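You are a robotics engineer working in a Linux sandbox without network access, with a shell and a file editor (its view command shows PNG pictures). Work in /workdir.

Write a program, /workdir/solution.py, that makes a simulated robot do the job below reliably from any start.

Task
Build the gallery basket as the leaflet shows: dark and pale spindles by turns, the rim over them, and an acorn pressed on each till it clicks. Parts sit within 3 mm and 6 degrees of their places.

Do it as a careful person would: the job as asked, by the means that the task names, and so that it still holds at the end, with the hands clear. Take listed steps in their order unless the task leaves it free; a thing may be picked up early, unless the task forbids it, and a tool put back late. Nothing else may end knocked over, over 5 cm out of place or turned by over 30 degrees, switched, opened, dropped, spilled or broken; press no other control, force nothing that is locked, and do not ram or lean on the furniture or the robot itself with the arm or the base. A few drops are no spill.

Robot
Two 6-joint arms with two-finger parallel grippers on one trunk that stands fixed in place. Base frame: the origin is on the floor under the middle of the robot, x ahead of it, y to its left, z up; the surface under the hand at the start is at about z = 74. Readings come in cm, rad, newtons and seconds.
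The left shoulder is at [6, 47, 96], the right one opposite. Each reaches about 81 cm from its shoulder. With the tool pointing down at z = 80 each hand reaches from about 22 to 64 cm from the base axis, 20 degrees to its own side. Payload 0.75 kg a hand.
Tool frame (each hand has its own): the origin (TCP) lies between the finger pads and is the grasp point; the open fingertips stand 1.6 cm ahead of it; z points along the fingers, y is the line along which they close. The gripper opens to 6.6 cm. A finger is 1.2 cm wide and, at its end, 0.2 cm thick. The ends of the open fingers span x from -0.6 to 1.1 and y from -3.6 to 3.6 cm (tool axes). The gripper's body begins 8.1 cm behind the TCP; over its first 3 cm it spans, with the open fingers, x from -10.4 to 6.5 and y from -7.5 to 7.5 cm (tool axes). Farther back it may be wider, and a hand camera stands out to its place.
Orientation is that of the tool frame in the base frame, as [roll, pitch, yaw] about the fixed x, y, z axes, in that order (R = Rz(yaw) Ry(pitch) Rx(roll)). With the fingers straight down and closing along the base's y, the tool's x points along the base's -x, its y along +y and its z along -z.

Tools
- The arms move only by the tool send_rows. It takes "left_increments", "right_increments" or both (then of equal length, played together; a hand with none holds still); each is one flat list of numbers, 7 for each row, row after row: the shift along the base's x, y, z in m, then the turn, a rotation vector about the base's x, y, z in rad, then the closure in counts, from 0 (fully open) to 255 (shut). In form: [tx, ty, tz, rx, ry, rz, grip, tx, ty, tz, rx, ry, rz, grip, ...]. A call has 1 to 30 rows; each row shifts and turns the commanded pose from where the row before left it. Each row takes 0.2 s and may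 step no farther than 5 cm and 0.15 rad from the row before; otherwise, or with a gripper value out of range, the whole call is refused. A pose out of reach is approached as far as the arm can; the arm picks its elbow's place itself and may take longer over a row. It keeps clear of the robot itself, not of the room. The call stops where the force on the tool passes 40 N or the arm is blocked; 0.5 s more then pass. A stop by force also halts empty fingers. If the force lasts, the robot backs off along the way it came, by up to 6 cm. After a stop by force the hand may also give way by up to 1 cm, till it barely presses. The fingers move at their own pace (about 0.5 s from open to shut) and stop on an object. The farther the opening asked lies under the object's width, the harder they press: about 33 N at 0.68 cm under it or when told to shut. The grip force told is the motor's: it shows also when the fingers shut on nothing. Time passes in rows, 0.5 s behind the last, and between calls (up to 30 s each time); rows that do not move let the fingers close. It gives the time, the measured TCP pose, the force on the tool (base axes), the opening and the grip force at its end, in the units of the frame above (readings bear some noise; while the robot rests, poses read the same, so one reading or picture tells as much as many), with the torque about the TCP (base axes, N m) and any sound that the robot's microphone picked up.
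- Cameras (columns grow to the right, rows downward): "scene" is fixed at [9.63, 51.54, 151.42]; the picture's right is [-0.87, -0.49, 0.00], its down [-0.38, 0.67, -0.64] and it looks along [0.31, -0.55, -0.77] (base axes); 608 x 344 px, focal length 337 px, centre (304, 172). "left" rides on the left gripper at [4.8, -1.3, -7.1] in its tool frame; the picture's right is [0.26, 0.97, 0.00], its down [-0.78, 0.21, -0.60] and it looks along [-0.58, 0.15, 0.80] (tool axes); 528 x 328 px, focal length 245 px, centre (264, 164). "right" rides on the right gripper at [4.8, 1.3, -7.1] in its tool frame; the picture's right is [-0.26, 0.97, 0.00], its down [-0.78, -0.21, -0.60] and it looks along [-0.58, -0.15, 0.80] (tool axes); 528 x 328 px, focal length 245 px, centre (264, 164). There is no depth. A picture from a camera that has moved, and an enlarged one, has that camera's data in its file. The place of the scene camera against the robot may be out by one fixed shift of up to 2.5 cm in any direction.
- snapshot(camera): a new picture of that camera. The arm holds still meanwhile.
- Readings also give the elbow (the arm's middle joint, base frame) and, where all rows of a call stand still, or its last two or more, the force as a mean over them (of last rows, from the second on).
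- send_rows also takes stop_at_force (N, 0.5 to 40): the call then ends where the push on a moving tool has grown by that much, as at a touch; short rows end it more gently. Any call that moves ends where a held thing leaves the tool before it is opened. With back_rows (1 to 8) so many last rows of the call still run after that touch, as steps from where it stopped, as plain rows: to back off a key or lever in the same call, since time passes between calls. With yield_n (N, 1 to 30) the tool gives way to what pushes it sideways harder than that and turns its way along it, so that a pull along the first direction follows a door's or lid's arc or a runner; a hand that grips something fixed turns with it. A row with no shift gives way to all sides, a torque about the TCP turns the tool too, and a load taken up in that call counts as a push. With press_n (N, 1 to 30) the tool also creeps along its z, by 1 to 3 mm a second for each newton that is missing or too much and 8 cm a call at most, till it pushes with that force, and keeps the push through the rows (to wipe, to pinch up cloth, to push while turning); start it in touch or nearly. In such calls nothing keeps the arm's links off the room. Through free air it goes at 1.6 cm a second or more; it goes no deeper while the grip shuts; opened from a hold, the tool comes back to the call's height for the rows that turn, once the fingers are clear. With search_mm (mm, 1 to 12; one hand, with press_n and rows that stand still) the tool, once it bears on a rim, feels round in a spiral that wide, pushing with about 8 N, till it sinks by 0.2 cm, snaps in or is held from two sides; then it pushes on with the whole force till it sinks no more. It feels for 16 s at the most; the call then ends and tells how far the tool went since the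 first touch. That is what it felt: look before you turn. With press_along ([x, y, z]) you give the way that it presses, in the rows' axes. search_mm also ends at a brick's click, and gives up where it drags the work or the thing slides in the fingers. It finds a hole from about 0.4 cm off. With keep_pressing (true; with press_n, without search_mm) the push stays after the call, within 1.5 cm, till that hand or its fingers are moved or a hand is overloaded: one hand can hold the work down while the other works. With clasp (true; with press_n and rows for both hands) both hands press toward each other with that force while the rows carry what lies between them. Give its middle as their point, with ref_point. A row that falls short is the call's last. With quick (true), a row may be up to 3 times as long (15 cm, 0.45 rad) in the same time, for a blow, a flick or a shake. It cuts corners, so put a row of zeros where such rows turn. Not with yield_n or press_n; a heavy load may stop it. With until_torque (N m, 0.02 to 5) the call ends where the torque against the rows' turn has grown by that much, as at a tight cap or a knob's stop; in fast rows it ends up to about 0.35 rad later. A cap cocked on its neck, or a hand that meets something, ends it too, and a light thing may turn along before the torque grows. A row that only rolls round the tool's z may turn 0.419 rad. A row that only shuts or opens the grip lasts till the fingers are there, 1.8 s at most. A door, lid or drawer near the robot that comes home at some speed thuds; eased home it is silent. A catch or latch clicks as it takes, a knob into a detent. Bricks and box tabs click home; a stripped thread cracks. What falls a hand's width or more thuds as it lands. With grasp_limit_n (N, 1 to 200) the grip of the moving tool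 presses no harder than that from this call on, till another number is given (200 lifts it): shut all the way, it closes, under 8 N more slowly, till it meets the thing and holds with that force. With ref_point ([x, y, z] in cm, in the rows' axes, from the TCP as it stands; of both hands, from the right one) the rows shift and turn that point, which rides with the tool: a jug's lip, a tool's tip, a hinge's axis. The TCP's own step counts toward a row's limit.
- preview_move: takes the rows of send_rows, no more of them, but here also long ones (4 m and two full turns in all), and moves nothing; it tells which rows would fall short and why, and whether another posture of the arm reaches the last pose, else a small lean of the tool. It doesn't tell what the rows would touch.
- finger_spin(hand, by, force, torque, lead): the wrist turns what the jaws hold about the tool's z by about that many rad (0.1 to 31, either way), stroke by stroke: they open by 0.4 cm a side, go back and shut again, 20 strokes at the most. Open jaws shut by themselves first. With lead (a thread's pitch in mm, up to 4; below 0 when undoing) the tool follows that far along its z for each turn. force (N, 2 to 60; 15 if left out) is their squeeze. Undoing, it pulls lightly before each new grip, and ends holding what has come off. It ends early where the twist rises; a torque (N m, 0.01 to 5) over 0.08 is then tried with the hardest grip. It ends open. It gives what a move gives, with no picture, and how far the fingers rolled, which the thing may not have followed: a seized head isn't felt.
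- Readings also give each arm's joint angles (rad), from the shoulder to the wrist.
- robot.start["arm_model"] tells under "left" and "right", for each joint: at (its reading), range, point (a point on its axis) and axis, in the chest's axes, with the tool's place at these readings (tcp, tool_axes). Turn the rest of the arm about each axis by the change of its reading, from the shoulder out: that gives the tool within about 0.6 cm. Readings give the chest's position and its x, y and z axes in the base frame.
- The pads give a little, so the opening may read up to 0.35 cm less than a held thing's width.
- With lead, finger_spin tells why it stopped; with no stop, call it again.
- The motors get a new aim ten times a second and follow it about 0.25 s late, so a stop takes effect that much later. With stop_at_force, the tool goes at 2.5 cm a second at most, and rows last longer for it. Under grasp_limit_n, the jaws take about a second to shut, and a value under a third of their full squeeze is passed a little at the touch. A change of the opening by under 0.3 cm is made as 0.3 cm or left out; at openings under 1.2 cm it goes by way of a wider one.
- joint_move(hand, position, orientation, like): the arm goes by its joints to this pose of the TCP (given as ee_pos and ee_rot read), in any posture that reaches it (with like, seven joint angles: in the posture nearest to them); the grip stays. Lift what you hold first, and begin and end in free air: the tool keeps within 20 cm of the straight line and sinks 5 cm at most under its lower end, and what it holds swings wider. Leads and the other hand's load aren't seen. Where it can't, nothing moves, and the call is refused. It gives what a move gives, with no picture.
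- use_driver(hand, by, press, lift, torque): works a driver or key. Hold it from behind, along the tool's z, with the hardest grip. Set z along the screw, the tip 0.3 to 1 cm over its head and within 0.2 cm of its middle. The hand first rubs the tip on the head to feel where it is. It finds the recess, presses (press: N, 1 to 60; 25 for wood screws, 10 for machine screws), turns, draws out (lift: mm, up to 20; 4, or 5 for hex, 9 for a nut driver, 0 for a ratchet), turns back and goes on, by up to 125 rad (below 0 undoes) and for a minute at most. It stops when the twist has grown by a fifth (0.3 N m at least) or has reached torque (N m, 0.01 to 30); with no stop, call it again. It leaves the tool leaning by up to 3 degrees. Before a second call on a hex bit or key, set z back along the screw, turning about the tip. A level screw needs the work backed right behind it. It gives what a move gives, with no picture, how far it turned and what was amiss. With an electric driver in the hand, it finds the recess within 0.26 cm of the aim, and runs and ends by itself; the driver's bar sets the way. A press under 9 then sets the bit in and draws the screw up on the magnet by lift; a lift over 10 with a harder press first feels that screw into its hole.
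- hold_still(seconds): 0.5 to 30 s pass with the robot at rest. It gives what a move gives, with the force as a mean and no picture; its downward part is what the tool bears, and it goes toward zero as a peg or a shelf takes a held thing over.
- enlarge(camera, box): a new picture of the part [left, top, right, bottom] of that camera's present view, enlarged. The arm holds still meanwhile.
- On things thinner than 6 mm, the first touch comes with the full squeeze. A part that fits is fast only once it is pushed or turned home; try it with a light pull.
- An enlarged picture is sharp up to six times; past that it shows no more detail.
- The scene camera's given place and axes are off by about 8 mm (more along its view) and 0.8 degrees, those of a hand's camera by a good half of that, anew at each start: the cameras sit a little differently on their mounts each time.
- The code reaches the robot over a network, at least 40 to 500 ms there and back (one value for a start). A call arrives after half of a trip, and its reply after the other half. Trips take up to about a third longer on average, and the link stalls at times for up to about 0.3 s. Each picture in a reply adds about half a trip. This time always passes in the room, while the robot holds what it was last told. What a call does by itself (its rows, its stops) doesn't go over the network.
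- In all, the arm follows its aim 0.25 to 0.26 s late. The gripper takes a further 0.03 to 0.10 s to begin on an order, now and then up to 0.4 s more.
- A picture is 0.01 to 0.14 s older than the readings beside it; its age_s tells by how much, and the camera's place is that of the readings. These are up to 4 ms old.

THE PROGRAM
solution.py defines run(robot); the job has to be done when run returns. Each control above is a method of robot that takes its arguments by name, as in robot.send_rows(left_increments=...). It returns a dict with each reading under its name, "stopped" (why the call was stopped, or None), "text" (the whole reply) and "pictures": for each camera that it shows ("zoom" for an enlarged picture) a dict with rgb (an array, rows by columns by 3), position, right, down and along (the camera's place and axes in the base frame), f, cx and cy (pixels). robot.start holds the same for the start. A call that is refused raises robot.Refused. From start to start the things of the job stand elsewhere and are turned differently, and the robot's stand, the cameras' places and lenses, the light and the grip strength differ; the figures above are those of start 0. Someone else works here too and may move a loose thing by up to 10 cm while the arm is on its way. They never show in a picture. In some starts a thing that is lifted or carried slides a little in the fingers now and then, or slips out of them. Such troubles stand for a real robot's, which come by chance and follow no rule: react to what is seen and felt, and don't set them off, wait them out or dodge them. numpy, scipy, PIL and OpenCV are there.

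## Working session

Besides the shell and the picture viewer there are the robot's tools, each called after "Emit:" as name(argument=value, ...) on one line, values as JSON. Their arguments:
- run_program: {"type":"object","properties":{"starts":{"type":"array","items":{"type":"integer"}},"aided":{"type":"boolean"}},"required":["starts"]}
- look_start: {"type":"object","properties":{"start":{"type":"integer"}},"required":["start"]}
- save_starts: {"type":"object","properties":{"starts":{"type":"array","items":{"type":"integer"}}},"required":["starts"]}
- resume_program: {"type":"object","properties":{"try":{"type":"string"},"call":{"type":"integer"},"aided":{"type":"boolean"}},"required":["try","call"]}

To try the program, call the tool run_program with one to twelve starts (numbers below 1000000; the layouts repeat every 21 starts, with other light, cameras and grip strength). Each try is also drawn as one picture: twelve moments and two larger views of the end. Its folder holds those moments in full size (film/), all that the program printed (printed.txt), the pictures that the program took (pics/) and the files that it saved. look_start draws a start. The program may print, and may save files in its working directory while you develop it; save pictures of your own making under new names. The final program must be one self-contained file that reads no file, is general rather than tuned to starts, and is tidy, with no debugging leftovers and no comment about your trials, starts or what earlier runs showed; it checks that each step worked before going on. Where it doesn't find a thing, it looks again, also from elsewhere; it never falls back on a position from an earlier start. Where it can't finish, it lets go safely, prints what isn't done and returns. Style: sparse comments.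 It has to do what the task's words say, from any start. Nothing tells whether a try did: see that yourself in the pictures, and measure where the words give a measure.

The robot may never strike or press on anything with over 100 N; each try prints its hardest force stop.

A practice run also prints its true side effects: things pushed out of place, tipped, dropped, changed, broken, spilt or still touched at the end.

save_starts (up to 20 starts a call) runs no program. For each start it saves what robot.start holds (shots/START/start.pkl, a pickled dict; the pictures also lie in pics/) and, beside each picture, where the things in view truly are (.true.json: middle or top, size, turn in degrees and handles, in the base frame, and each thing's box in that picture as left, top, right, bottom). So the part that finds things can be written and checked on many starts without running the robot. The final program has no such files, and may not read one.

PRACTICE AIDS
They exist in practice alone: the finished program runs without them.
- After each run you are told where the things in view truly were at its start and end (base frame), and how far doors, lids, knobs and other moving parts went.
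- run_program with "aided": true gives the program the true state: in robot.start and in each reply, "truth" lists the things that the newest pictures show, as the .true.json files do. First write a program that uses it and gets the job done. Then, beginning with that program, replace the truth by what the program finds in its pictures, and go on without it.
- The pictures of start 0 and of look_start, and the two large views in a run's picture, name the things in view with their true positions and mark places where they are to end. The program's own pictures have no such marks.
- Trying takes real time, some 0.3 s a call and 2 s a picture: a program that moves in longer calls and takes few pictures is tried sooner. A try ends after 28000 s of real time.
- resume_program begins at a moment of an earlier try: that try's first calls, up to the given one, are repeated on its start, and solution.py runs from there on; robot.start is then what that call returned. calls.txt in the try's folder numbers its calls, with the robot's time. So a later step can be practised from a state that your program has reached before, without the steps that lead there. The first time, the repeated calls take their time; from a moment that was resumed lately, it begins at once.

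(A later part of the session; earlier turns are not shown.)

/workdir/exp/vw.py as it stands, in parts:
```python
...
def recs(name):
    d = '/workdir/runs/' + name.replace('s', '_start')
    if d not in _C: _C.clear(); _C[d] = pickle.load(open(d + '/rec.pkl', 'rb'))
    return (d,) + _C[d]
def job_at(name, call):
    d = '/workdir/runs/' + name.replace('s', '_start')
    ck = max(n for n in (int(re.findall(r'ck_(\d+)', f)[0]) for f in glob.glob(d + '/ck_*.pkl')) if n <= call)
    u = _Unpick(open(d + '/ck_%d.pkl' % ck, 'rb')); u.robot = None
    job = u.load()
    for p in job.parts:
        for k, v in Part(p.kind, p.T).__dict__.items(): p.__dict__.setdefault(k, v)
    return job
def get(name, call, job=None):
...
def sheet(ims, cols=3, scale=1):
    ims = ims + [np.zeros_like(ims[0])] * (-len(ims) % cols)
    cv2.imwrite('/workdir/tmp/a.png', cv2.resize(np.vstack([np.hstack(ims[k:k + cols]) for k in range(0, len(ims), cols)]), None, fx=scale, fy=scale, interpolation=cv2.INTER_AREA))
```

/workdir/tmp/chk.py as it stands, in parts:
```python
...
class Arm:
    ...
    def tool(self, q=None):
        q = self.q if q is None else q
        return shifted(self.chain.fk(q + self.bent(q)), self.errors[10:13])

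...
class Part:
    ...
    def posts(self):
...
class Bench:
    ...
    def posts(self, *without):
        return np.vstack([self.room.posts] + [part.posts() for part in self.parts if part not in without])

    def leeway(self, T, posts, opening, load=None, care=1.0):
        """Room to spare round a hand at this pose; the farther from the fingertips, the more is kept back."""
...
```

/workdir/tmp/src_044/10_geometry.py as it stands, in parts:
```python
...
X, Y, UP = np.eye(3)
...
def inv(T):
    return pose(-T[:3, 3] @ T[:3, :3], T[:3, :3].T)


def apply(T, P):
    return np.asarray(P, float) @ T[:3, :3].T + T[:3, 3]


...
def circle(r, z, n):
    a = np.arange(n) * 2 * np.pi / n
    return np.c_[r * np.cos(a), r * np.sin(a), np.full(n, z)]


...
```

```bash
cd /workdir && cat src/50_job.py
```

```text
ORDER = (("dark", 4), ("pale", 4), ("rim", 1), ("acorn", 8))
SURVEY = ((32, 42), (50, 40), (64, 24), (48, 18), (32, 18), (34, -4), (56, -2))
FAR = 68.5  # From this distance to the nearer shoulder on, few grips reach an acorn.
CLICKED = 10  # An acorn that has clicked is pressed again only after this many vain presses on the others.
PATIENCE, MOST_KNOCKS = 40, 5  # Steps without progress, and stops by force, after which the job is given up.


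class Job(Bench):
    def __init__(self, robot):
        super().__init__(robot)
        self.calibration = Calibration(self.arms)
        self.rim = self.site = self.underway = None
        self.surveys, self.leads = 0, []

    def all_of(self, *kinds):
        return [part for part in self.parts if part.kind in kinds]

    def seated(self, *kinds):
        return [part for part in self.all_of(*kinds) if part.seat is not None]

    def sight(self, view, places):
        """Uses the dish or the rim, where the picture shows them well, to calibrate the arm."""
        seen = False
        for kind in places:
            T, score = spot_round(view, kind)
            fit = fit_round(view, kind, T, 1.5, 0.05) if score > 0.3 else None
            if fit and fit.share > 0.65 and fit.count > 120:
                places[kind], seen = self.calibration.add(view, fit, places[kind]), True
        return seen

    def survey(self, places):
        """Pictures of the whole table, each time from other sides."""
        views, turn = [], ASIDE[self.surveys % 3]
        self.surveys += 1
        for arm in self.free:
            if arm.grip:
                arm.fingers(OPEN)
            for x, y in SURVEY:
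                T = self.lookout(arm, np.array([x, arm.sign * y, TABLE]), 42, turn, lowest=27)
                if T is not None:
                    self.travel(arm, T, rest=1)
                    views.append(arm.look())
                    self.sight(views[-1], places)
        return views

    def calibrate(self, places, dish):
        for arm in sorted(self.free, key=lambda arm: arm.parked):
            if arm.grip:
                arm.fingers(OPEN)
            for turn, tilt, roll, distance in ((0, -0.1, 1.5, 27), (0.7, 0.3, 0, 26), (0, 0.45, 0, 27), (-0.7, 0.3, 0, 26),
                                               (0, -0.1, -1.5, 26), (0, 0.5, -2.6, 25), (0, -0.3, 0, 24)):
                T = self.lookout(arm, dish[:3, 3] + UP * DISH_TOP, distance, turn, tilt, roll)
                if T is not None:
                    self.travel(arm, T, rest=1)
                    if not self.sight(arm.look(apply(dish, circle(DISH_R, 1, 16)), 2.5), places):
                        self.sight(arm.look(), places)
                    dish = dish if places["dish"] is None else self.calibration.where(places["dish"])

    def begin(self):
        """Calibrates the arms and maps the table."""
        for arm in self.arms:
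            arm.rise(max(0, TABLE + 32 - arm.tool()[2, 3]))
        places = {"dish": None, "rim": None}
        views = self.survey(places)
        if None in places.values():
            raise Trouble("the dish or the rim is not to be seen")
        self.calibrate(places, self.calibration.where(places["dish"]))
        for view in views:
            view.T, view.tool = view.arm.camera(view.q)[0], view.arm.tool(view.q)
            view.cast = np.median(view.arm.casts or [np.zeros(3)], 0)
        racks = [find_rack(views, "dark")]
        racks.append(find_rack(views, "pale", racks[0]))
        self.parts = [Part(kind, self.calibration.where(place)) for kind, place in places.items()]
        self.dish, self.rim = self.parts
        for kind, rack in zip(("dark", "pale"), racks):
            self.parts += [Part(kind, pose(foot + UP * (RACK_TOP - TENON))) for foot in rack]
        self.parts += [Part("acorn", on_table(*p[:2])) for p, _ in find_acorns(views)[:8]]
        self.room = Room(views, racks, self.parts)
        if len(self.all_of("acorn")) < 8:
            self.astray = "acorn"
        self.site = self.choose_site()
        log('begin', 'dish', self.dish.T[:3, 3], 'rim', self.rim.T[:3, 3], 'site', self.site, 'acorns', np.array([p.T[:2, 3] for p in self.all_of('acorn')]).round(1).tolist())

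    def search(self, kind):
        """Looks the table over for acorns or spindles that are not on the map."""
        self.astray, known, views = None, self.all_of(kind), self.survey({})
        if kind == "acorn":
            poses = [on_table(*p[:2], height=DISH_FLOOR * (gap(p, self.dish.middle) < RECESS_R)) for p, _ in find_acorns(views)]
        else:
            standing = [T for T in find_standing(views, kind) if gap(T[:3, 3], self.dish.middle) > DISH_R + 2]
            poses = [T for T in find_fallen(views, kind, 0) + standing + find_fallen(views, kind, RACK_TOP)
                     if clearances(Part(kind, T).middle, self.room.posts) > 0]
        found = [part for part in (Part(kind, T) for T in poses)
                 if all(gap(part.middle, other.middle) > 2 for other in known if other.seat is None)]
        log('search', kind, np.array([np.r_[T[:3, 3], T[:3, 2]] for T in poses]).round(1).tolist(), len(found))
        if not found:
            raise Trouble("no more %s parts are to be seen" % kind)
        found.sort(key=lambda part: sum(gap(part.middle, lead) < 2 for lead in self.leads))
        for part in found[:dict(ORDER)[kind] - len(known)]:
            self.parts.append(part)
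            self.leads.append(part.middle)

    def find_round(self, part):
        """Looks for the rim on top of the spindles, then over the table for the rim or the empty dish."""
        def found(view, T, lean):
            view.dish = self.dish.middle
            fit = fit_round(view, part.kind, T, 1.5, lean)
            log('found', part.kind, between(part.T, fit.T), fit.share, fit.count)
            if fit.share > 0.45 and fit.count > 60:
                part.T, part.lost = fit.T, False
            return not part.lost

        if part is self.rim:
            T = shifted(self.place_of("rim", 0), UP * PEG / 2)
            if found(self.peer(T[:3, 3], 26, 18, ASIDE[part.snags % 3]).look(), T, 0.1):
                return
        T, score = max((spot_round(view, part.kind) for view in self.survey({})), key=lambda seen: seen[1])
        if score > 0.2:
            view = self.peer(T[:3, 3], 28, 18).look()
            if found(view, spot_round(view, part.kind)[0], 0.05):
                return
        raise Trouble("the %s is not to be seen" % part.kind)

    def recover_basket(self):
        """Looks for the half-built basket round the place where it was."""
        was = self.dish.T
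        view = self.peer(self.dish.middle + UP * 5, 30, 18, ASIDE[self.dish.snags % 3]).look()
        self.dish.snags += 1
        for offset in np.vstack([circle(r, 0, max(2 * r, 1)) for r in range(0, 11, 2)]):
            self.move_basket(shifted(was, offset))
            if self.find_basket(view, 1.5, self.dish.middle):
                self.dish.lost = False
                return
        self.move_basket(was)
        raise Trouble("the basket is not to be seen")

    def route(self, site):
        return np.linspace(self.dish.T[:3, 3], site, 12)

    def shadow(self, acorn):
        """About where the hand's body is when it takes this acorn."""
        back = min(((arm.base - acorn.middle) * (1, 1, 0) for arm in self.arms), key=np.linalg.norm)
        return acorn.middle + unit(back) * np.clip(np.linalg.norm(back) - 58, 0, 12)

    def choose_site(self):
        """A place for the dish where both hands reach all its holes, with a free way to it."""
        acorns, here = self.all_of("acorn"), self.dish.T[:3, 3]
        posts = self.posts(self.dish, *acorns)
        shadows = [self.shadow(acorn) for acorn in acorns if gap(self.shadow(acorn), acorn.middle) > 7]
        sites = [here] + [np.array([x, y, TABLE]) for x in np.arange(10.5, 24) + self.room.front for y in range(-10, 11)]

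        def cost(site):
            reach = max(gap(site, self.left.base) - 2, gap(site, self.right.base))
            way = clearances(self.route(site)[3:], posts, 15).min() - DISH_R if site is not here else 9
            edge = np.interp(site[0] - self.room.front, (10.5, 11.5, 17), (2.6, 1.65, 0))
            return max(reach, 54) + edge + 2 * (site is not here) + 0.03 * gap(site, here) + 10 * max(1.5 - way, 0) \
                + sum(max(17 - gap(site, p), 0) for p in shadows)
        return min(sites, key=cost)

    def stray(self):
        """An acorn to be moved early: it is in the dish's way, or would be hard to get at past the finished basket."""
        for acorn in sorted(self.all_of("acorn"), key=lambda acorn: acorn.snags):
            if acorn.snags < 2 and not self.seated("dark") and gap(self.route(self.site), acorn.middle).min() < DISH_R + 2.5:
                return acorn
            far = self.remoteness(acorn.middle) > FAR + 2 and gap(self.dish.middle, self.site) <= 3
            if acorn.snags < 3 and (far or gap(self.site, self.shadow(acorn)) < 16.5):
                if not acorn.snags or self.plan(acorn, lambda arm: [acorn.T], BOLD):
                    return acorn
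        return None

    def spots(self, arm, part):
        """Free places on the table where this arm works well, the best first."""
        grid = table_grid(2.0).reshape(-1, 3)
        grid = grid[(grid[:, 0] > self.room.front + 4) & (grid[:, 1] < self.room.left - 5) & (gap(grid, arm.base) < 58)]
        posts = np.vstack([self.posts(part), posts_at(self.route(self.site), DISH_R + 4, 11)])
        space = clearances(grid, posts, 9)
        score = 10 - 0.05 * abs(gap(grid, arm.base) - 40) - 0.01 * gap(grid, part.middle) + 0.15 * space \
            - 0.15 * np.maximum(self.room.front + 10 - grid[:, 0], 0) - 0.04 * np.maximum(abs(grid[:, 1]) - 30, 0)
        return [p for p, _ in peaks(score * (space > 3.5), grid, 6.0, 1.0)[:5]]

    def roomy(self, part, poses):
        return [T for T in poses if clearances(apply(T, part.hull()), self.posts(part)).min() > 2.3]

    def shift(self, part):
        """Stands an acorn on a free spot or, failing that, lays a part down so that it can be set upright."""
        def standing(arm):
            return [pose(p) for p in self.spots(arm, part)]

        def laid(arm):
            posts, righting = self.posts(part), [(grip, width) for grip, width in part.grips() if grip[2, 2] < -0.65]
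            poses = [lying(p + UP * part.radius, arm.outward(p) + turn, part.length / 2)
                     for p in self.spots(arm, part)[:3] for turn in (0, 0.6, -0.6, 1.2, -1.2)]
            return [T for T in self.roomy(part, poses)
                    if any(self.easiest(arm, T, grip, part.spins, posts, width + 2)[0] < 2.5 for grip, width in righting)]

        acorn, way = part.kind == "acorn", None
        if acorn or not part.upright:
            way = acorn and self.plan(part, standing) or not part.upright and self.plan(part, laid)
            if not way and acorn and self.remoteness(part.middle) > FAR and self.sweep(part):
                return
            way = way or self.plan(part, lambda arm: [part.T], BOLD)
        if not way:
            if part.snags > 5 and not part.round:
                self.lose(part, "the %s part is given up where it lies")
            raise Trouble("the %s part cannot be taken where it lies" % part.kind)
        arm, grip, width, goal = way
        goals = [goal] if goal is not part.T else []
        self.take(arm, part, grip, width)
        if not self.set_down(arm, goals):
            self.put_aside(arm)

    def put_aside(self, arm):
        """Sets the held part down on a free spot, each time another: upright if it is an acorn, else as it is held."""
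        def as_held(p):
            T = pose(p, hand_axes(arm.outward(p), 0)) @ arm.hold
            lowest = T[2, 3] - TABLE + (part.profile @ (-np.hypot(*T[:2, 2]), T[2, 2])).min()
            return shifted(T, UP * max(-lowest, TIP[2] + 0.1))

        part, arm.tries = arm.load, arm.tries + 1
        if arm.tries > 4:
            return self.let_go(arm)
        spots = [] if part.round else self.spots(arm, part)[arm.tries - 1:]
        upright = [pose(p) for p in spots if part.kind == "acorn"]
        if not any(self.set_down(arm, goals) for goals in (upright, self.roomy(part, map(as_held, spots)), [part.T])):
            raise Trouble("there is no place to put the %s part down" % part.kind)

    def centre_dish(self):
        """Draws the dish to its site with a fingertip in its hollow."""
        self.dish.snags += 1
        arm = self.peer(self.dish.middle, 26, 14)
        self.refit(self.dish, arm.look(), 1.0)
        way, posts = unit((self.site - self.dish.T[:3, 3]) * (1, 1, 0)), self.posts(self.dish)
        ends = [on_table(*p[:2], height=DISH_FLOOR) for p in
                (self.dish.T[:3, 3] + way * (RECESS_R - 1.8), self.site + way * (RECESS_R - 1.0))]
        options = []
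        for arm in self.free:
            for lean in (0, 0.2, 0.4, 0.6):
                grip = tip_pose(UP * 0.5 * lean, hand_axes(0, lean))
                costs, poses = zip(*(self.easiest(arm, T, grip, spins(36), posts, 0) for T in ends))
                options.append((sum(costs), arm, poses))
        cost, arm, (first, last) = min(options, key=lambda option: option[0])
        if cost == np.inf or self.dish.snags > 6:
            self.site = self.dish.T[:3, 3]
            raise Trouble("the dish cannot be drawn nearer")
        arm.fingers(0)
        self.travel(arm, shifted(first, UP * 3), rest=1)
        arm.settle(shifted(first, UP * 1.5), within=0.25, height=0.5)
        self.refit(self.dish, arm.look(), 0.8)
        floor = arm.lower(shifted(first, -UP * 0.6), TIP, 0.4) - 0.6
        log('tow', arm.side, 'floor', floor + DISH_FLOOR, first[:3, 2], last[:3, 2])
        here, count = arm.tool(), int(gap(first[:3, 3], last[:3, 3]) / 2.5) + 1
        for k in range(count):
            arm.line(nudge(here, between(here, shifted(last, UP * floor)) * (k + 1) / count), 0.6)
        arm.line(shifted(arm.tool(), UP * 4 - way * 0.5), 1.0)
        self.dish.T = on_table(*self.site[:2], heading(self.dish.T[:3, 0]))
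        places = {"dish": None}
        self.calibrate(places, self.dish.T)
        if places["dish"] is None:
            self.lose(self.dish, "the %s is not to be seen")
        self.dish.T = self.calibration.where(places["dish"])
        log('towed', self.dish.T[:3, 3], self.site)

    def place_of(self, kind, hole):
        """Where a part belongs on the dish."""
        height = DISH_TOP - TENON + {"rim": COLLAR, "acorn": COLLAR + RIM_TOP}.get(kind, 0)
        return self.dish.T @ pose(HOLES[hole] * (kind != "rim") + UP * height)

    def open_places(self, kind, arm):
        """Where a part of this kind may go next: spindles from the far side, acorns from the near side."""
        if kind == "rim":
            return [self.place_of(kind, 0)]
        holes = set(range(8)) - {part.seat for part in self.seated(kind)}
        if kind != "acorn":
            far = gap(apply(self.dish.T, HOLES), self.left.base).argmax()
            dark = min([part.seat for part in self.seated("dark")] or [far])
            holes = [hole for hole in holes if (hole - dark) % 2 == (kind == "pale")]
        return sorted((self.place_of(kind, hole) for hole in holes),
                      key=lambda T: gap(T[:3, 3], arm.base), reverse=kind != "acorn")

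    def move_basket(self, T):
        change = T @ inv(self.dish.T)
        for part in [self.dish] + self.seated("dark", "pale", "rim", "acorn"):
            part.T = change @ part.T

    def find_basket(self, view, shift, point, doubt=0.06):
        """Updates the dish and all that is built on it, if the picture tells well where the point on it is."""
        guess, view.dish = on_table(*self.dish.T[:2, 3], heading(self.dish.T[:3, 0])), self.dish.middle
        self.dish.holes = list(set(range(8)) - {part.seat for part in self.seated("dark", "pale")})
        lifted = inv(view.tool @ view.arm.hold) @ guess if view.arm.load is self.rim else None
        if self.rim.seat is None:
            shown = [(part, part.tenon) for part in [self.dish] + self.seated("dark", "pale")]
        else:
            capped = [acorn.seat for acorn in self.seated("acorn")]
            shown = [(part, 0) for part in self.seated("rim", "acorn")] + [
                (part, COLLAR + RIM_TOP) for part in self.seated("dark", "pale") if part.seat not in capped]

        def model(eye, step):
            edges = []
            for part, low in shown:
                frame = inv(self.dish.T) @ part.T
                for P, N, kind in part.edges(apply(inv(frame), eye), step, low=low):
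                    P, N = apply(frame, P), N @ frame[:3, :3].T
                    seen = np.ones(len(P), bool) if lifted is None else past_rim(apply(lifted, eye), apply(lifted, P))
                    edges.append((P[seen], N[seen], kind))
            return edges

        fit = Fit([view], model, guess, [shift, shift, 0.2, 0.01, 0.01, 0.05], shift)
        log('  basket', between(guess, fit.T), 'share %.2f n %d doubt %.3f' % (fit.share, fit.count, fit.doubt_at(point)))
        if fit.share < 0.45 or fit.count < 50 or fit.doubt_at(point) > doubt:
            return False
        self.move_basket(fit.T)
        return True

    def aim(self, arm, hole):
        """Finds the held part's place from just above it, or else from farther back."""
        goal, here, near = self.place_of(arm.load.kind, hole), arm.tool(), arm.look()
        if not self.find_basket(near, 1.0, goal[:3, 3]):
            top = self.dish.middle + UP * (2 if self.rim.seat is None else 8)
            T = self.lookout(arm, top, 24, tilt=min(np.arccos(-here[2, 2]), 0.6) - 0.3, lowest=10)
            if T is not None:
                self.travel(arm, T, rest=1)
            if not (self.find_basket(arm.look(), 1.5, goal[:3, 3], 0.08) or self.find_basket(near, 1.0, goal[:3, 3], 0.15)):
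                self.lose(self.dish, "the %s is not where it was")
            self.travel(arm, shifted(here, (self.place_of(arm.load.kind, hole) - goal)[:3, 3]), rest=1)
        return self.place_of(arm.load.kind, hole)

    def fetch(self, kind):
        """Picks up the next part of this kind, or first makes it ready for that."""
        loose = [part for part in self.all_of(kind) if part.seat is None]
        if not loose:
            return self.search(kind)
        part = min(loose, key=lambda part: (part.snags - 1.5 * part.upright, gap(part.middle, self.dish.middle)))
        part.snags += 1
        if part.lost:
            return self.find_round(part)
        if kind == "acorn" or not part.upright:
            self.examine(part)
        way = None
        for care in (1.0, BOLD) if part.upright or kind != "acorn" else ():
            way = way or self.plan(part, lambda arm: self.open_places(kind, arm), care)
        if not way:
            return self.shift(part)
        arm, grip, width, _ = way
        self.take(arm, part, grip, width)
        part.snags = 0
        if part.round:
            self.feel(arm)

    def push_on(self, arm, T, goal, clicks):
        """Pushes the held acorn onto its peg; if it slides in the fingers instead of clicking, checks that it is on."""
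        if arm.clicks <= clicks:
            arm.lower(shifted(T, UP * 0.1), arm.hold[:3, 3], 0.3)
        if arm.clicks <= clicks:
            arm.press((8, 12, 16, 20), 0.5)
        if arm.clicks <= clicks:
            self.feel(arm)
            held = inv(goal) @ arm.tool() @ arm.hold
            log('  unclicked at', held[:3, 3], held[:3, 2])
            if gap(held[:3, 3], (0, 0)) > 0.75 or held[2, 3] > 0.5 or held[2, 2] < 0.96:
                raise Trouble("an acorn is not on its peg")

    def press_home(self, acorn):
        """Presses an acorn that sits on its peg till it clicks, with a fingertip before its top and one behind."""
        acorn.snags += 1
        posts, unclicked, top, options = self.posts(acorn), self.unclicked(), apply(acorn.T, UP * 2), []
        for arm in self.free:
            for roll in (np.pi / 2, -np.pi / 2)[::(-1) ** acorn.snags]:
                for lean in np.arange(0, 0.75, 0.05):
                    out = arm.outward(top)
                    T = tip_pose(top - toward(out) * 0.2 * lean, hand_axes(out, lean) @ rot(UP * roll))
                    comfort = min(arm.comfort(T), arm.comfort(shifted(T, UP * 3)))
                    if comfort > 0 and self.leeway(T, posts, 2.6) > 0:
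                        options.append((round(2 * lean + 2.5 * max(0.35 - comfort, 0) + 0.1 * arm.parked, 1), arm, T))
        if not options:
            raise Trouble("an acorn is out of reach")
        _, arm, T = min(options, key=lambda option: option[0])
        grip = inv(acorn.T) @ T
        self.travel(arm, shifted(T, UP * 3), rest=1)
        self.find_basket(arm.look(), 0.8, acorn.middle)
        arm.fingers(1.1)
        T = acorn.T @ grip
        arm.line(shifted(T, UP * 1.8), 0.7)
        arm.settle(shifted(T, UP * 0.9), within=0.12)
        if arm.lower(shifted(T, -UP * 0.2), TIP, 0.4) > 0.55:
            arm.lower(shifted(T, -UP * 0.2), TIP, 0.6)
        log('  on top', arm.side, T[:3, 2], arm.tip() - apply(T, TIP))
        if self.unclicked() >= unclicked:
            arm.press((10, 14, 18, 22), 0.9, then=2.6)
        arm.fingers(2.6)
        arm.rise(3.5, 0.7)
        if self.unclicked() >= unclicked:
            self.confirm(arm, acorn)
            raise Trouble("an acorn did not click")
        acorn.snags = CLICKED

    def sink(self, arm, T, goal):
        """Lets the held spindle or rim down till it rests."""
        left = arm.lower(T, arm.hold[:3, 3])
        if left > 0.2:
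            arm.wiggle(8, 0.2)
            left = arm.lower(T, arm.hold[:3, 3])
        log('  seated', left)
        if arm.load.round:
            self.feel(arm)
            held = inv(goal) @ arm.tool() @ arm.hold
            log('  rim at', between(np.eye(4), held))
            left = apply(held, HOLES)[:, 2].max() - 0.65
        if left > 0.35:
            raise Trouble("the %s part does not go all the way down" % arm.load.kind)

    def stays(self, arm, part):
        """Tells whether a part is seen in its place."""
        fit = part.rest_fit(self.close_up(arm, part, part.T, 1.5), part.T, 0.6)
        log('  check', part.kind, between(part.T, fit.T), 'share %.2f n %d' % (fit.share, fit.count))
        return fit.share > (0.55 if part.round else 0.35) and fit.count > 20

    def seen_in_place(self, part):
        """Looks for a part in its place from several sides; the basket may have been pushed a little."""
        for aside in ASIDE:
            arm = self.peer(part.middle, 26, 14, aside)
            self.find_basket(arm.look(), 1.5, part.middle, 0.1)
            part.T = self.place_of(part.kind, part.seat)
            if self.stays(arm, part):
                return True
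        return False

    def confirm(self, arm, part):
        if not (self.stays(arm, part) or self.seen_in_place(part)):
            part.seat = None
            self.lose(part, "the %s part did not stay in its place")

    def reclaim(self):
        """Looks whether a part that left the fingers over its place has dropped into it."""
        (lost, hole), self.underway = self.underway, None
        part = Part(lost.kind, self.place_of(lost.kind, hole))
        part.seat = hole
        if self.seen_in_place(part):
            self.parts.append(part)
            self.astray = None

    def fit_in(self, arm):
        """Puts the held part in its place and checks that it stays there."""
        part, clicks = arm.load, arm.clicks
        part.snags += 1
        mouth = {"rim": PEG, "acorn": PEG - RIM_TOP}.get(part.kind, TENON)
        goal = self.carry(arm, self.open_places(part.kind, arm), mouth + 2.5)
        if goal is None:
            return self.put_aside(arm)
        hole = 0 if part.round else gap(apply(self.dish.T, HOLES), goal[:3, 3]).argmin()
        self.underway = part, hole
        try:
            T, goal = self.enter(arm, lambda: self.aim(arm, hole), mouth)
            if part.kind == "acorn":
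                self.push_on(arm, T, goal, clicks)
            else:
                self.sink(arm, T, goal)
        except Trouble:
            # An acorn that has clicked must be let go in any case, or the hand would lift the basket by it.
            if arm.clicks <= clicks or not arm.load:
                raise
        clicked = arm.clicks > clicks
        part.seat, part.snags, self.underway = hole, CLICKED * clicked, None
        self.release(arm, self.place_of(part.kind, hole))
        arm.fingers(min(arm.width + 3.5, OPEN))
        if not clicked:
            self.confirm(arm, part)

    def missing(self):
        return {kind: count - len(self.seated(kind)) for kind, count in ORDER if len(self.seated(kind)) < count}

    def unclicked(self):
        return max(len(self.seated("acorn")) - sum(arm.clicks for arm in self.arms), 0)

    def work_left(self):
        return 2 * sum(self.missing().values()) + self.unclicked()

    def step(self):
        """Does the next piece of work."""
        if self.site is None:
            return self.begin()
        kind = next(iter(self.missing()), None)
        holder = next((arm for arm in self.arms if arm.load), None)
        loose = min(self.seated("acorn"), key=lambda acorn: acorn.snags) if self.unclicked() else None
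        stray = self.stray() if self.rim.seat is None and not holder else None
        if holder and (holder.load.kind != kind or holder.load.snags > 2):
            self.put_aside(holder)
        elif self.dish.lost and self.seated("dark"):
            self.recover_basket()
        elif self.dish.lost:
            self.find_round(self.dish)
        elif holder:
            self.fit_in(holder)
        elif self.underway and self.underway[0] not in self.parts:
            self.reclaim()
        elif self.astray and self.surveys < 5:
            self.search(self.astray)
        elif stray:
            stray.snags += 1
            self.examine(stray)
            self.shift(stray)
        elif gap(self.dish.T[:3, 3], self.site) > 3 and not self.seated("dark"):
            self.centre_dish()
        elif loose and (loose.snags < 2 or not kind):
            self.press_home(loose)
        else:
            self.fetch(kind)

    def back_off(self):
        """Lifts a hand that is down among the parts."""
        for arm in self.arms:
            if arm.tip()[2] < TABLE + 14:
                if not arm.load and arm.opening < 2.3:
                    arm.fingers(2.6)
                arm.rise(3.5, 0.7)

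    def let_go(self, arm):
        """Lets a held part down where it is, till it rests on something."""
        T = arm.tool() @ arm.hold
        arm.lower(shifted(arm.tool(), UP * (TABLE - T[2, 3])), arm.hold[:3, 3], 0.3)
        self.release(arm, arm.tool() @ arm.hold)


def attempt(robot, action, *arguments):
    try:
        action(*arguments)
        return True
    except (Trouble, robot.Refused, ValueError) as trouble:
        print("Setback:", trouble)  #final
        log('SETBACK', trouble)
        return False


def run(robot):
    robot = Recorder(robot)  #dev
    job = Job(robot)
    job = prepare(robot, job)  #dev
    least, idle = job.work_left(), 0
    while job.work_left() and idle < PATIENCE and sum(arm.knocks for arm in job.arms) < MOST_KNOCKS:
        if not attempt(robot, job.step):
            attempt(robot, job.back_off)
        least, idle = min(least, job.work_left()), 0 if job.work_left() < least else idle + 1
        if checkpoint(job): break  #dev
    for arm in job.arms:
        for _ in range(7):
            if arm.load and not attempt(robot, job.put_aside, arm):
                attempt(robot, job.back_off)
    for arm in job.arms:
        if not attempt(robot, job.park, arm):
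            attempt(robot, job.park, arm)
    for kind, count in job.missing().items():
        print("Not done: %d %s part(s) not in place" % (count, kind))
    if job.unclicked():
        print("Not done: %d acorn(s) did not click" % job.unclicked())
```

```bash
cd /workdir && sed -n 655,700p runs/044_start150/log.txt | cut -c1-250; ls runs/044_start150; sed -n 890,900p runs/044_start150/calls.txt | cut -c1-400; cat exp/vw.py
```

```text
[877]    lower [ 0.01 -0.08  0.4 ] lag 0.01 F [ 2.9 10.9  0. ]
[878]    lower [ 0.03 -0.05  0.18] lag 0.09 F [ 3.   9.1 -1. ]
[879]    lower [ 0.02 -0.12 -0.26] lag 0.00 F [ 3.6 11.1 -1. ]
[879]   entered 0
[880]   push 8 [-0.35 -0.16 -0.06] [ 4.31  9.26 12.34] 1.77
[881] SOUND heard snap
[881]   push 12 [-0.35 -0.18 -0.13] [ 2.34  4.66 10.99] 1.77
[885] checkpoint 885 t=1208
[890]   examine [0.27 0.31 0.13 0.98 0.99 0.99 0.07 0.28 0.32 0.24 0.26 0.33 0.3 ]
[890]   refit acorn [ 0.    0.   -0.01  0.    0.    0.  ] share 0.99 n 120 droop 0.00
[890] plan acorn [ 42.32 -28.95  75.06] [-0.11  0.99  0.  ] cost 0.90 ('right', array([ 0.07, -0.64, -0.76]), array([ 40., -26.,  74.]))
[894]     settle [0.42 0.46 1.15] [-0.03  0.01 -0.01]
[895]   refit acorn [ 0.01  0.02 -0.02 -0.   -0.   -0.  ] share 0.99 n 136 droop -0.02
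[896] STOP stopped in row 4 (right hand): the force on the tool passed its limit at 49 N (the readings are from after the stop); the commanded pose is now the measured one
[896] SOUND heard pop
[896] SETBACK the right arm did not get through: stopped in row 4 (right hand): the force on the tool passed its limit at 49 N (the readings are from after the stop); the commanded pose is now the measured one
[897] SOUND heard snap
[897] checkpoint 897 t=1224
[900]   examine [0.3  0.19 0.35 0.32 0.27 0.26 0.22 0.21 0.33 0.35 0.92 0.92 0.92]
[900]   refit acorn [ 0.   -0.   -0.02  0.    0.    0.  ] share 0.92 n 123 droop -0.01
[900] plan acorn [ 35.16 -35.01  75.06] [ 0.66 -0.75  0.  ] cost 1.35 ('right', array([-0.38,  0.62, -0.69]), array([ 36., -22.,  74.]))
[902]     settle [ 0.07 -0.01  0.08] [-0.01 -0.01  0.02]
[903]   refit acorn [ 0.13  0.04  0.01 -0.   -0.   -0.01] share 0.98 n 130 droop 0.01
[904]     settle [-0.16 -0.21  0.14] [ 0.   -0.01  0.  ]
[905]     settle [-0.05  0.02  0.05] [ 0. -0. -0.]
[906]   refit acorn [-0.03 -0.04 -0.01 -0.    0.    0.01] share 0.94 n 125 droop 0.00
[908]     settle [0.19 0.03 0.34] [-0.  0. -0.]
[909]     settle [-0.03  0.02 -0.01] [ 0.  0. -0.]
[909]     settle [ 0.07 -0.13  0.43] [ 0.  0. -0.]
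[910]     settle [0.04 0.   0.1 ] [-0.  0.  0.]
[910]   at grip [ 0.04 -0.01  0.13  0.   -0.   -0.  ]
[911]   gripped 1.66
[917]     settle [-0.17 -0.18  0.14] [ 0. -0.  0.]
[918]    lower [-0.   -0.13  0.89] lag 0.00 F [-4.4 -2.9  3.9]
[919]    lower [-0.01  0.03  0.56] lag 0.00 F [-3.4 -2.3  3.6]
[920]    lower [-0.06  0.04  0.21] lag 0.00 F [-4.3 -2.7  4.7]
[921]    lower [0.02 0.03 0.02] lag 0.11 F [-5.8 -3.8  6.9]
[923] checkpoint 923 t=1264
[926]   examine [0.92 0.22 0.18 0.2  0.17 0.17 0.18 0.24 0.19 0.24 0.16 0.16 0.2 ]
[926]   refit acorn [-0.   -0.    0.01 -0.   -0.    0.  ] share 0.94 n 123 droop 0.00
[926] plan acorn [ 35.97 -21.87  74.12] [-0.  0.  1.] cost 0.26 ('right', array([ 0.13,  0.15, -0.98]), array([43.73, -3.37, 83.21]))
[928]     settle [-0.15  0.05  0.23] [0.01 0.   0.01]
[929]   refit acorn [ 0.01 -0.07  0.    0.01 -0.    0.  ] share 0.96 n 129 droop 0.00
[930]     settle [ 0.05 -0.19  0.55] [-0.    0.01 -0.  ]
[931]     settle [ 0.07 -0.26 -0.06] [0.   0.01 0.  ]
[932]     settle [-0.07 -0.03 -0.15] [-0.    0.01  0.  ]
calls.txt
ck_1005.pkl
ck_1024.pkl
ck_1055.pkl
ck_1072.pkl
ck_1089.pkl
ck_122.pkl
ck_152.pkl
ck_204.pkl
ck_216.pkl
ck_240.pkl
ck_255.pkl
ck_270.pkl
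ck_283.pkl
ck_301.pkl
ck_315.pkl
ck_329.pkl
ck_340.pkl
ck_366.pkl
ck_380.pkl
ck_410.pkl
ck_423.pkl
ck_445.pkl
ck_457.pkl
ck_477.pkl
ck_493.pkl
ck_515.pkl
ck_543.pkl
ck_568.pkl
ck_592.pkl
ck_61.pkl
ck_619.pkl
ck_644.pkl
ck_660.pkl
ck_682.pkl
ck_700.pkl
ck_721.pkl
ck_739.pkl
ck_754.pkl
ck_784.pkl
ck_801.pkl
ck_823.pkl
ck_851.pkl
ck_867.pkl
ck_885.pkl
ck_897.pkl
ck_91.pkl
ck_923.pkl
ck_938.pkl
ck_961.pkl
ck_989.pkl
errors.pkl
film
film.png
log.txt
pics
printed.txt
rec.pkl
solution.py
890 1213.9 s enlarge
891 1216.2 s send_rows
892 1217.2 s send_rows
893 1219.5 s send_rows
894 1220.6 s send_rows
895 1220.8 s enlarge
896 1222.5 s send_rows
897 1224.4 s send_rows
898 1225.5 s send_rows
899 1228.2 s send_rows
900 1228.3 s enlarge
import sys, glob, pickle, os, re
os.chdir('/workdir/tmp')
exec(compile(''.join(open(f).read() for f in sorted(glob.glob('/workdir/src/*.py')) + ['/workdir/exp/dev.py']), 'src', 'exec'))
def log(*a): print(*a)
_C = {}
def recs(name):
    d = '/workdir/runs/' + name.replace('s', '_start')
    if d not in _C: _C.clear(); _C[d] = pickle.load(open(d + '/rec.pkl', 'rb'))
    return (d,) + _C[d]
def job_at(name, call):
    d = '/workdir/runs/' + name.replace('s', '_start')
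    ck = max(n for n in (int(re.findall(r'ck_(\d+)', f)[0]) for f in glob.glob(d + '/ck_*.pkl')) if n <= call)
    u = _Unpick(open(d + '/ck_%d.pkl' % ck, 'rb')); u.robot = None
    job = u.load()
    for p in job.parts:
        for k, v in Part(p.kind, p.T).__dict__.items(): p.__dict__.setdefault(k, v)
    return job
def get(name, call, job=None):
    d, start, rec, base = recs(name)
    job = job or job_at(name, call)
    i = call - base - 1
    while not rec[i][2]['pictures']: i -= 1
    side = rec[i][1]['camera']; arm = getattr(job, side)
    p = dict(list(rec[i][2]['pictures'].values())[0]); p['rgb'] = cv2.imdecode(p['rgb'], 1)
    while rec[i][0] != 'send_rows' or side + '_increments' not in rec[i][1]: i -= 1
    arm.reply = rec[i][2]; ja = arm.reply[side + '_joint angles']
    arm.q = arm.chain.ik(read_pose(arm.reply, side), np.array([0, 0, 0, ja[4], 0, ja[6]]) * -arm.sign)
    view = View(p, arm.tool() @ arm.true_mount(), arm.tool(), arm.opening, np.median(arm.casts or [np.zeros(3)], 0))
    view.arm, view.q = arm, arm.q
    return job, view
def draw(view, part, T, text=''):
    im = view.rgb[..., ::-1].copy()
    for P, N, k in part.edges(apply(inv(T), view.eye), 3 / view.scale(T[:3, 3])):
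        P = apply(T, P)
        for uv in view.project(P[view.sees(P)]): cv2.circle(im, tuple(np.round(uv).astype(int)), 0, (0, 255, 0))
    cv2.putText(im, text, (2, 12), 0, 0.45, (0, 255, 255))
    return cv2.resize(im, (528, 328))
def sheet(ims, cols=3, scale=1):
    ims = ims + [np.zeros_like(ims[0])] * (-len(ims) % cols)
    cv2.imwrite('/workdir/tmp/a.png', cv2.resize(np.vstack([np.hstack(ims[k:k + cols]) for k in range(0, len(ims), cols)]), None, fx=scale, fy=scale, interpolation=cv2.INTER_AREA))
```

```bash
cd /workdir && cat > tmp/k1.py <<'EOF'
exec(open('/workdir/exp/vw.py').read())
d,start,rec,base=recs('044s150')
for c in range(891,898):
    r=rec[c-base-1]
    print(c,r[0],{k:v for k,v in r[2].items() if k in('right_ee_pos','right_ee_rot','right_wrist_force','right_torque','right_elbow','heard','stopped','right_joint angles','right_grip_width')})
    if r[0]=='send_rows': print('   rows',np.array(r[1]['right_increments']).reshape(-1,7).round(4).tolist())
print(rec[896-base-1][2]['text'])
job=job_at('044s150',885)
print(job.dish.T[:3,3])
for p in job.parts: print(p.kind,p.seat,p.T[:3,3].round(1))
ims=[]
for c in (890,895,900):
    job,v=get('044s150',c,job); ims.append(cv2.resize(v.rgb[...,::-1],(528,328)))
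sheet(ims)
EOF
python3 tmp/k1.py; ls runs/044_start150/film runs/044_start150/pics | head -30
```

```text
891 send_rows {'stopped': None, 'right_ee_pos': [41.7, -27.95, 86.04], 'right_ee_rot': [-3.039, -0.33, -2.131], 'right_wrist_force': [0.9, 2.2, 2.0], 'right_torque': [-0.15, 0.11, -0.01], 'right_grip_width': 4.86, 'right_joint angles': [0.6, 0.487, 0.0, 1.606, -0.232, 1.321, -0.34], 'right_elbow': [21.91, -36.1, 119.7]}
   rows [[0.0, 0.0, 0.0, 0.0, 0.0, 0.0, 66.0]]
892 send_rows {'stopped': None, 'right_ee_pos': [42.28, -27.71, 88.95], 'right_ee_rot': [-3.009, -0.264, -2.138], 'right_wrist_force': [4.2, 3.4, -1.9], 'right_torque': [0.05, -0.05, 0.01], 'right_grip_width': 4.86, 'right_joint angles': [0.597, 0.414, 0.0, 1.606, -0.234, 1.321, -0.344], 'right_elbow': [20.51, -37.1, 121.1]}
   rows [[0.0079, 0.0055, 0.0457, 0.0639, -0.0917, -0.0, 66.0]]
893 send_rows {'stopped': None, 'right_ee_pos': [43.26, -23.75, 83.92], 'right_ee_rot': [-2.971, -0.7, -1.477], 'right_wrist_force': [-5.9, -7.3, 2.2], 'right_torque': [0.23, -0.05, 0.05], 'right_grip_width': 4.86, 'right_joint angles': [0.827, 0.675, 0.0, 1.487, -0.637, 1.398, -0.651], 'right_elbow': [21.79, -29.79, 115.69]}
   rows [[-0.001, -0.0002, -0.0165, -0.0451, 0.0292, 0.0412, 66.0], [0.0014, 0.0041, -0.0073, -0.0577, 0.0082, 0.0904, 66.0], [0.0018, 0.0054, -0.0082, -0.0687, 0.01, 0.1057, 66.0], [0.0018, 0.0061, -0.0077, -0.0697, 0.0101, 0.1049, 66.0], [0.0018, 0.0068, -0.0073, -0.0708, 0.01, 0.1039, 66.0], [0.0016, 0.0076, -0.0069, -0.0721, 0.0096, 0.1028, 66.0], [0.0012, 0.0071, -0.0056, -0.0623, 0.0077, 0.0864, 66.0], [0.0004, 0.0031, -0.0022, -0.0259, 0.003, 0.0353, 66.0]]
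894 send_rows {'stopped': None, 'right_ee_pos': [43.01, -24.13, 81.91], 'right_ee_rot': [-3.025, -0.733, -1.435], 'right_wrist_force': [-5.2, -8.3, 16.4], 'right_torque': [2.49, 0.67, 0.24], 'right_grip_width': 4.86, 'right_joint angles': [0.826, 0.728, 0.0, 1.478, -0.639, 1.4, -0.661], 'right_elbow': [22.48, -29.1, 114.4]}
   rows [[-0.0062, -0.0085, -0.0324, -0.0614, 0.046, -0.0058, 66.0], [0.0, 0.0, 0.0, 0.0, 0.0, 0.0, 66.0]]
895 enlarge {'stopped': None}
896 send_rows {'stopped': 'stopped in row 4 (right hand): the force on the tool passed its limit at 49 N (the readings are from after the stop); the commanded pose is now the measured one', 'right_ee_pos': [43.58, -24.16, 81.47], 'right_ee_rot': [-3.03, -0.709, -1.403], 'right_wrist_force': [-0.7, -0.4, 4.1], 'right_torque': [1.42, 0.25, 0.35], 'right_grip_width': 4.86, 'right_joint angles': [0.815, 0.726, 0.0, 1.485, -0.639, 1.361, -0.688], 'right_elbow': [22.68, -29.3, 114.51], 'heard': 'pop'}
   rows [[-0.0009, -0.0055, -0.01, -0.0059, 0.0074, -0.0026, 66.0], [-0.0009, -0.0032, -0.0085, -0.0053, 0.0045, -0.0013, 66.0], [-0.0009, -0.0032, -0.0085, -0.0053, 0.0045, -0.0013, 66.0], [-0.0009, -0.0032, -0.0085, -0.0053, 0.0044, -0.0014, 66.0]]
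897 send_rows {'stopped': None, 'right_ee_pos': [43.37, -24.42, 83.78], 'right_ee_rot': [-3.05, -0.733, -1.405], 'right_wrist_force': [-0.7, -0.5, -5.4], 'right_torque': [0.17, -0.18, 0.16], 'right_grip_width': 4.86, 'right_joint angles': [0.815, 0.693, 0.0, 1.47, -0.634, 1.431, -0.717], 'right_elbow': [22.29, -29.72, 115.3], 'heard': 'snap'}
   rows [[0.0001, -0.0001, 0.0059, -0.0007, -0.0008, -0.0008, 66.0], [0.0, -0.0001, 0.0059, -0.0005, -0.0007, -0.001, 66.0], [0.0, -0.0001, 0.0059, -0.0005, -0.0007, -0.001, 66.0], [0.0, -0.0001, 0.0059, -0.0005, -0.0007, -0.0011, 66.0], [0.0, -0.0001, 0.0059, -0.0005, -0.0007, -0.0011, 66.0], [0.0, -0.0001, 0.0059, -0.0005, -0.0007, -0.0011, 66.0]]
time: 1222.5
left_ee_pos: [32.08, 46.67, 108.81]
left_ee_rot: [-3.073, 0.051, 1.625]
left_wrist_force: [0.7, 0.4, 0.2]
left_torque: [0.0, -0.02, 0.02]
left_grip_width: 5.17
left_grasp_force: 0.0
left_joint angles: [-0.026, -0.279, 0.0, 1.775, 0.052, 1.712, -1.541]
left_elbow: [3.51, 46.91, 126.51]
right_ee_pos: [43.58, -24.16, 81.47]
right_ee_rot: [-3.03, -0.709, -1.403]
right_wrist_force: [-0.7, -0.4, 4.1]
right_torque: [1.42, 0.25, 0.35]
right_grip_width: 4.86
right_grasp_force: 0.1
right_joint angles: [0.815, 0.726, 0.0, 1.485, -0.639, 1.361, -0.688]
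right_elbow: [22.68, -29.3, 114.51]
right joints allow a turn about the tool's z of: [3.665, -2.269]
chest position: [-0.03, -0.01, 95.96]
chest axes: [[1.0, 0.0, 0.0001], [0.0, 1.0, 0.0], [-0.0001, 0.0, 1.0]]
heard: pop
stops so far: 1, the hardest at 49 N
stopped in row 4 (right hand): the force on the tool passed its limit at 49 N (the readings are from after the stop); the commanded pose is now the measured one
[36.32 -1.07 73.92]
dish None [36.3 -1.1 73.9]
rim 0 [36.3 -1.  82. ]
dark 5 [29.5 -4.6 74.6]
dark 7 [39.9 -7.9 74.6]
dark 3 [32.7  5.8 74.6]
dark 1 [43.2  2.5 74.6]
pale 4 [28.9  1.3 74.6]
pale 2 [38.7  6.3 74.6]
pale 6 [34.  -8.5 74.6]
pale 0 [43.7 -3.4 74.6]
acorn None [ 44.9 -42.2  75.2]
acorn 3 [32.8  5.8 83.2]
acorn None [ 42.3 -29.1  75.1]
acorn 6 [34.  -8.4 83.2]
acorn 5 [29.5 -4.6 83.2]
acorn 4 [28.9  1.3 83.2]
acorn None [ 35.3 -35.1  75.1]
acorn 7 [39.9 -7.9 83.2]
runs/044_start150/film:
00_0s.png
01_51s.png
02_93s.png
03_155s.png
04_247s.png
05_346s.png
06_530s.png
07_690s.png
08_850s.png
09_1046s.png
10_1223s.png
11_1486s.png

runs/044_start150/pics:
000_left.json
000_left.png
000_right.json
000_right.png
000_scene.json
000_scene.png
006_left.json
006_left.png
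008_left.json
008_left.png
011_left.json
011_left.png
013_left.json
013_left.png
015_left.json
```

View /workdir/runs/044_start150/film/10_1223s.png

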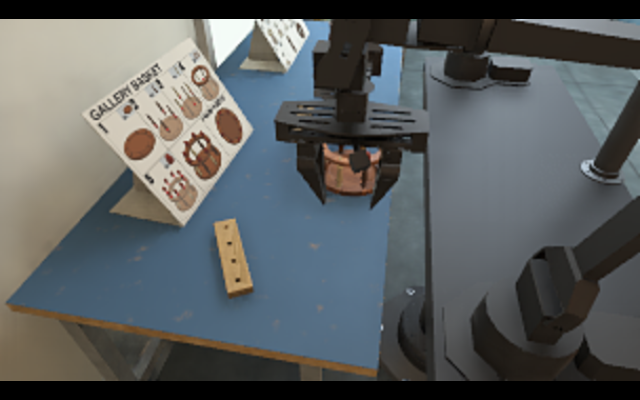

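```bash
cd /workdir && cat > tmp/k2.py <<'EOF'
exec(open('/workdir/exp/vw.py').read())
job=job_at('044s150',885)
job,v=get('044s150',895,job)
arm=job.right
T=arm.tool()
print(T.round(2))
for p in job.parts:
    if p.seat is not None and p.kind=='acorn':
        print(p.seat, apply(inv(T), apply(p.T,UP*2.2)).round(2), apply(inv(T), apply(p.T,UP*1.0)).round(2))
r=apply(job.rim.T,circle(9,1.1,16))
print(apply(inv(T),r).round(1))
print('leeway',job.leeway(T,job.posts(),4.86))
F=np.array([-5.2,-8.3,16.4]); tq=np.array([2.49,.67,.24])*100
print('F tool',T[:3,:3].T@F,'tq tool',T[:3,:3].T@tq)
EOF
python3 tmp/k2.py; sed -n 1,60p src/10_geometry.py
```

```text
[[  0.09  -0.99   0.09  42.33]
 [ -0.78  -0.12  -0.62 -25.17]
 [  0.63  -0.02  -0.78  81.3 ]
 [  0.     0.     0.     1.  ]]
3 [-22.29   5.61 -23.27] [-23.04   5.63 -22.34]
6 [-11.1    6.13 -14.35] [-11.85   6.15 -13.42]
5 [-14.45  10.17 -17.12] [-15.19  10.19 -16.18]
4 [-19.08   9.95 -20.82] [-19.83   9.97 -19.88]
7 [-11.     0.2  -14.13] [-11.75   0.22 -13.2 ]
[[-15.2  -5.2 -14.5]
 [-17.9  -6.  -16.6]
 [-20.6  -5.5 -18.7]
 [-22.9  -3.6 -20.6]
 [-24.5  -0.8 -22. ]
 [-25.1   2.6 -22.5]
 [-24.6   6.1 -22.2]
 [-23.2   9.1 -21.1]
 [-20.9  11.1 -19.4]
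 [-18.2  11.9 -17.2]
 [-15.5  11.4 -15.1]
 [-13.2   9.5 -13.2]
 [-11.6   6.7 -11.9]
 [-11.    3.3 -11.3]
 [-11.5  -0.2 -11.6]
 [-13.   -3.2 -12.7]]
leeway -0.6501793138701304
F tool [16.26  5.91 -8.11] tq tool [ -15.57 -255.71  -37.89]
"""Builds the gallery basket: four dark spindles, four pale ones between them, the rim, and eight acorns.

Parts are found by fitting their outlines to the hand cameras' pictures. Lengths are in cm, angles in rad.
"""
from itertools import product

import cv2
import numpy as np
from scipy import ndimage
from scipy.spatial.transform import Rotation

TABLE = 74.0
X, Y, UP = np.eye(3)

DISH_TOP, DISH_R, DISH_FLOOR, RECESS_R, HOLE_CIRCLE = 1.8, 9.2, 0.9, 6.55, 7.75
RIM_TOP, RIM_IN, RIM_OUT = 1.2, 6.55, 8.95
RACK_TOP, TENON, COLLAR, PEG, CUP = 2.0, 1.1, 7.4, 2.1, 0.8
TIP = np.array([0.25, 0.0, 1.6])


class Trouble(Exception):
    """A step did not work out."""


# Poses are 4 x 4 matrices; a twist is a shift followed by a rotation vector.

def rot(v):
    return cv2.Rodrigues(np.array(v, float))[0]


def rotvec(R):
    return Rotation.from_matrix(R).as_rotvec()


def pose(p=(0, 0, 0), R=np.eye(3)):
    T = np.eye(4)
    T[:3, :3], T[:3, 3] = R, p
    return T


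def inv(T):
    return pose(-T[:3, 3] @ T[:3, :3], T[:3, :3].T)


def apply(T, P):
    return np.asarray(P, float) @ T[:3, :3].T + T[:3, 3]


def nudge(T, twist):
    return pose(T[:3, 3] + twist[:3], rot(twist[3:]) @ T[:3, :3])


def between(A, B):
    return np.r_[B[:3, 3] - A[:3, 3], rotvec(B[:3, :3] @ A[:3, :3].T)]


def shifted(T, d):
    return pose(T[:3, 3] + d, T[:3, :3])
```

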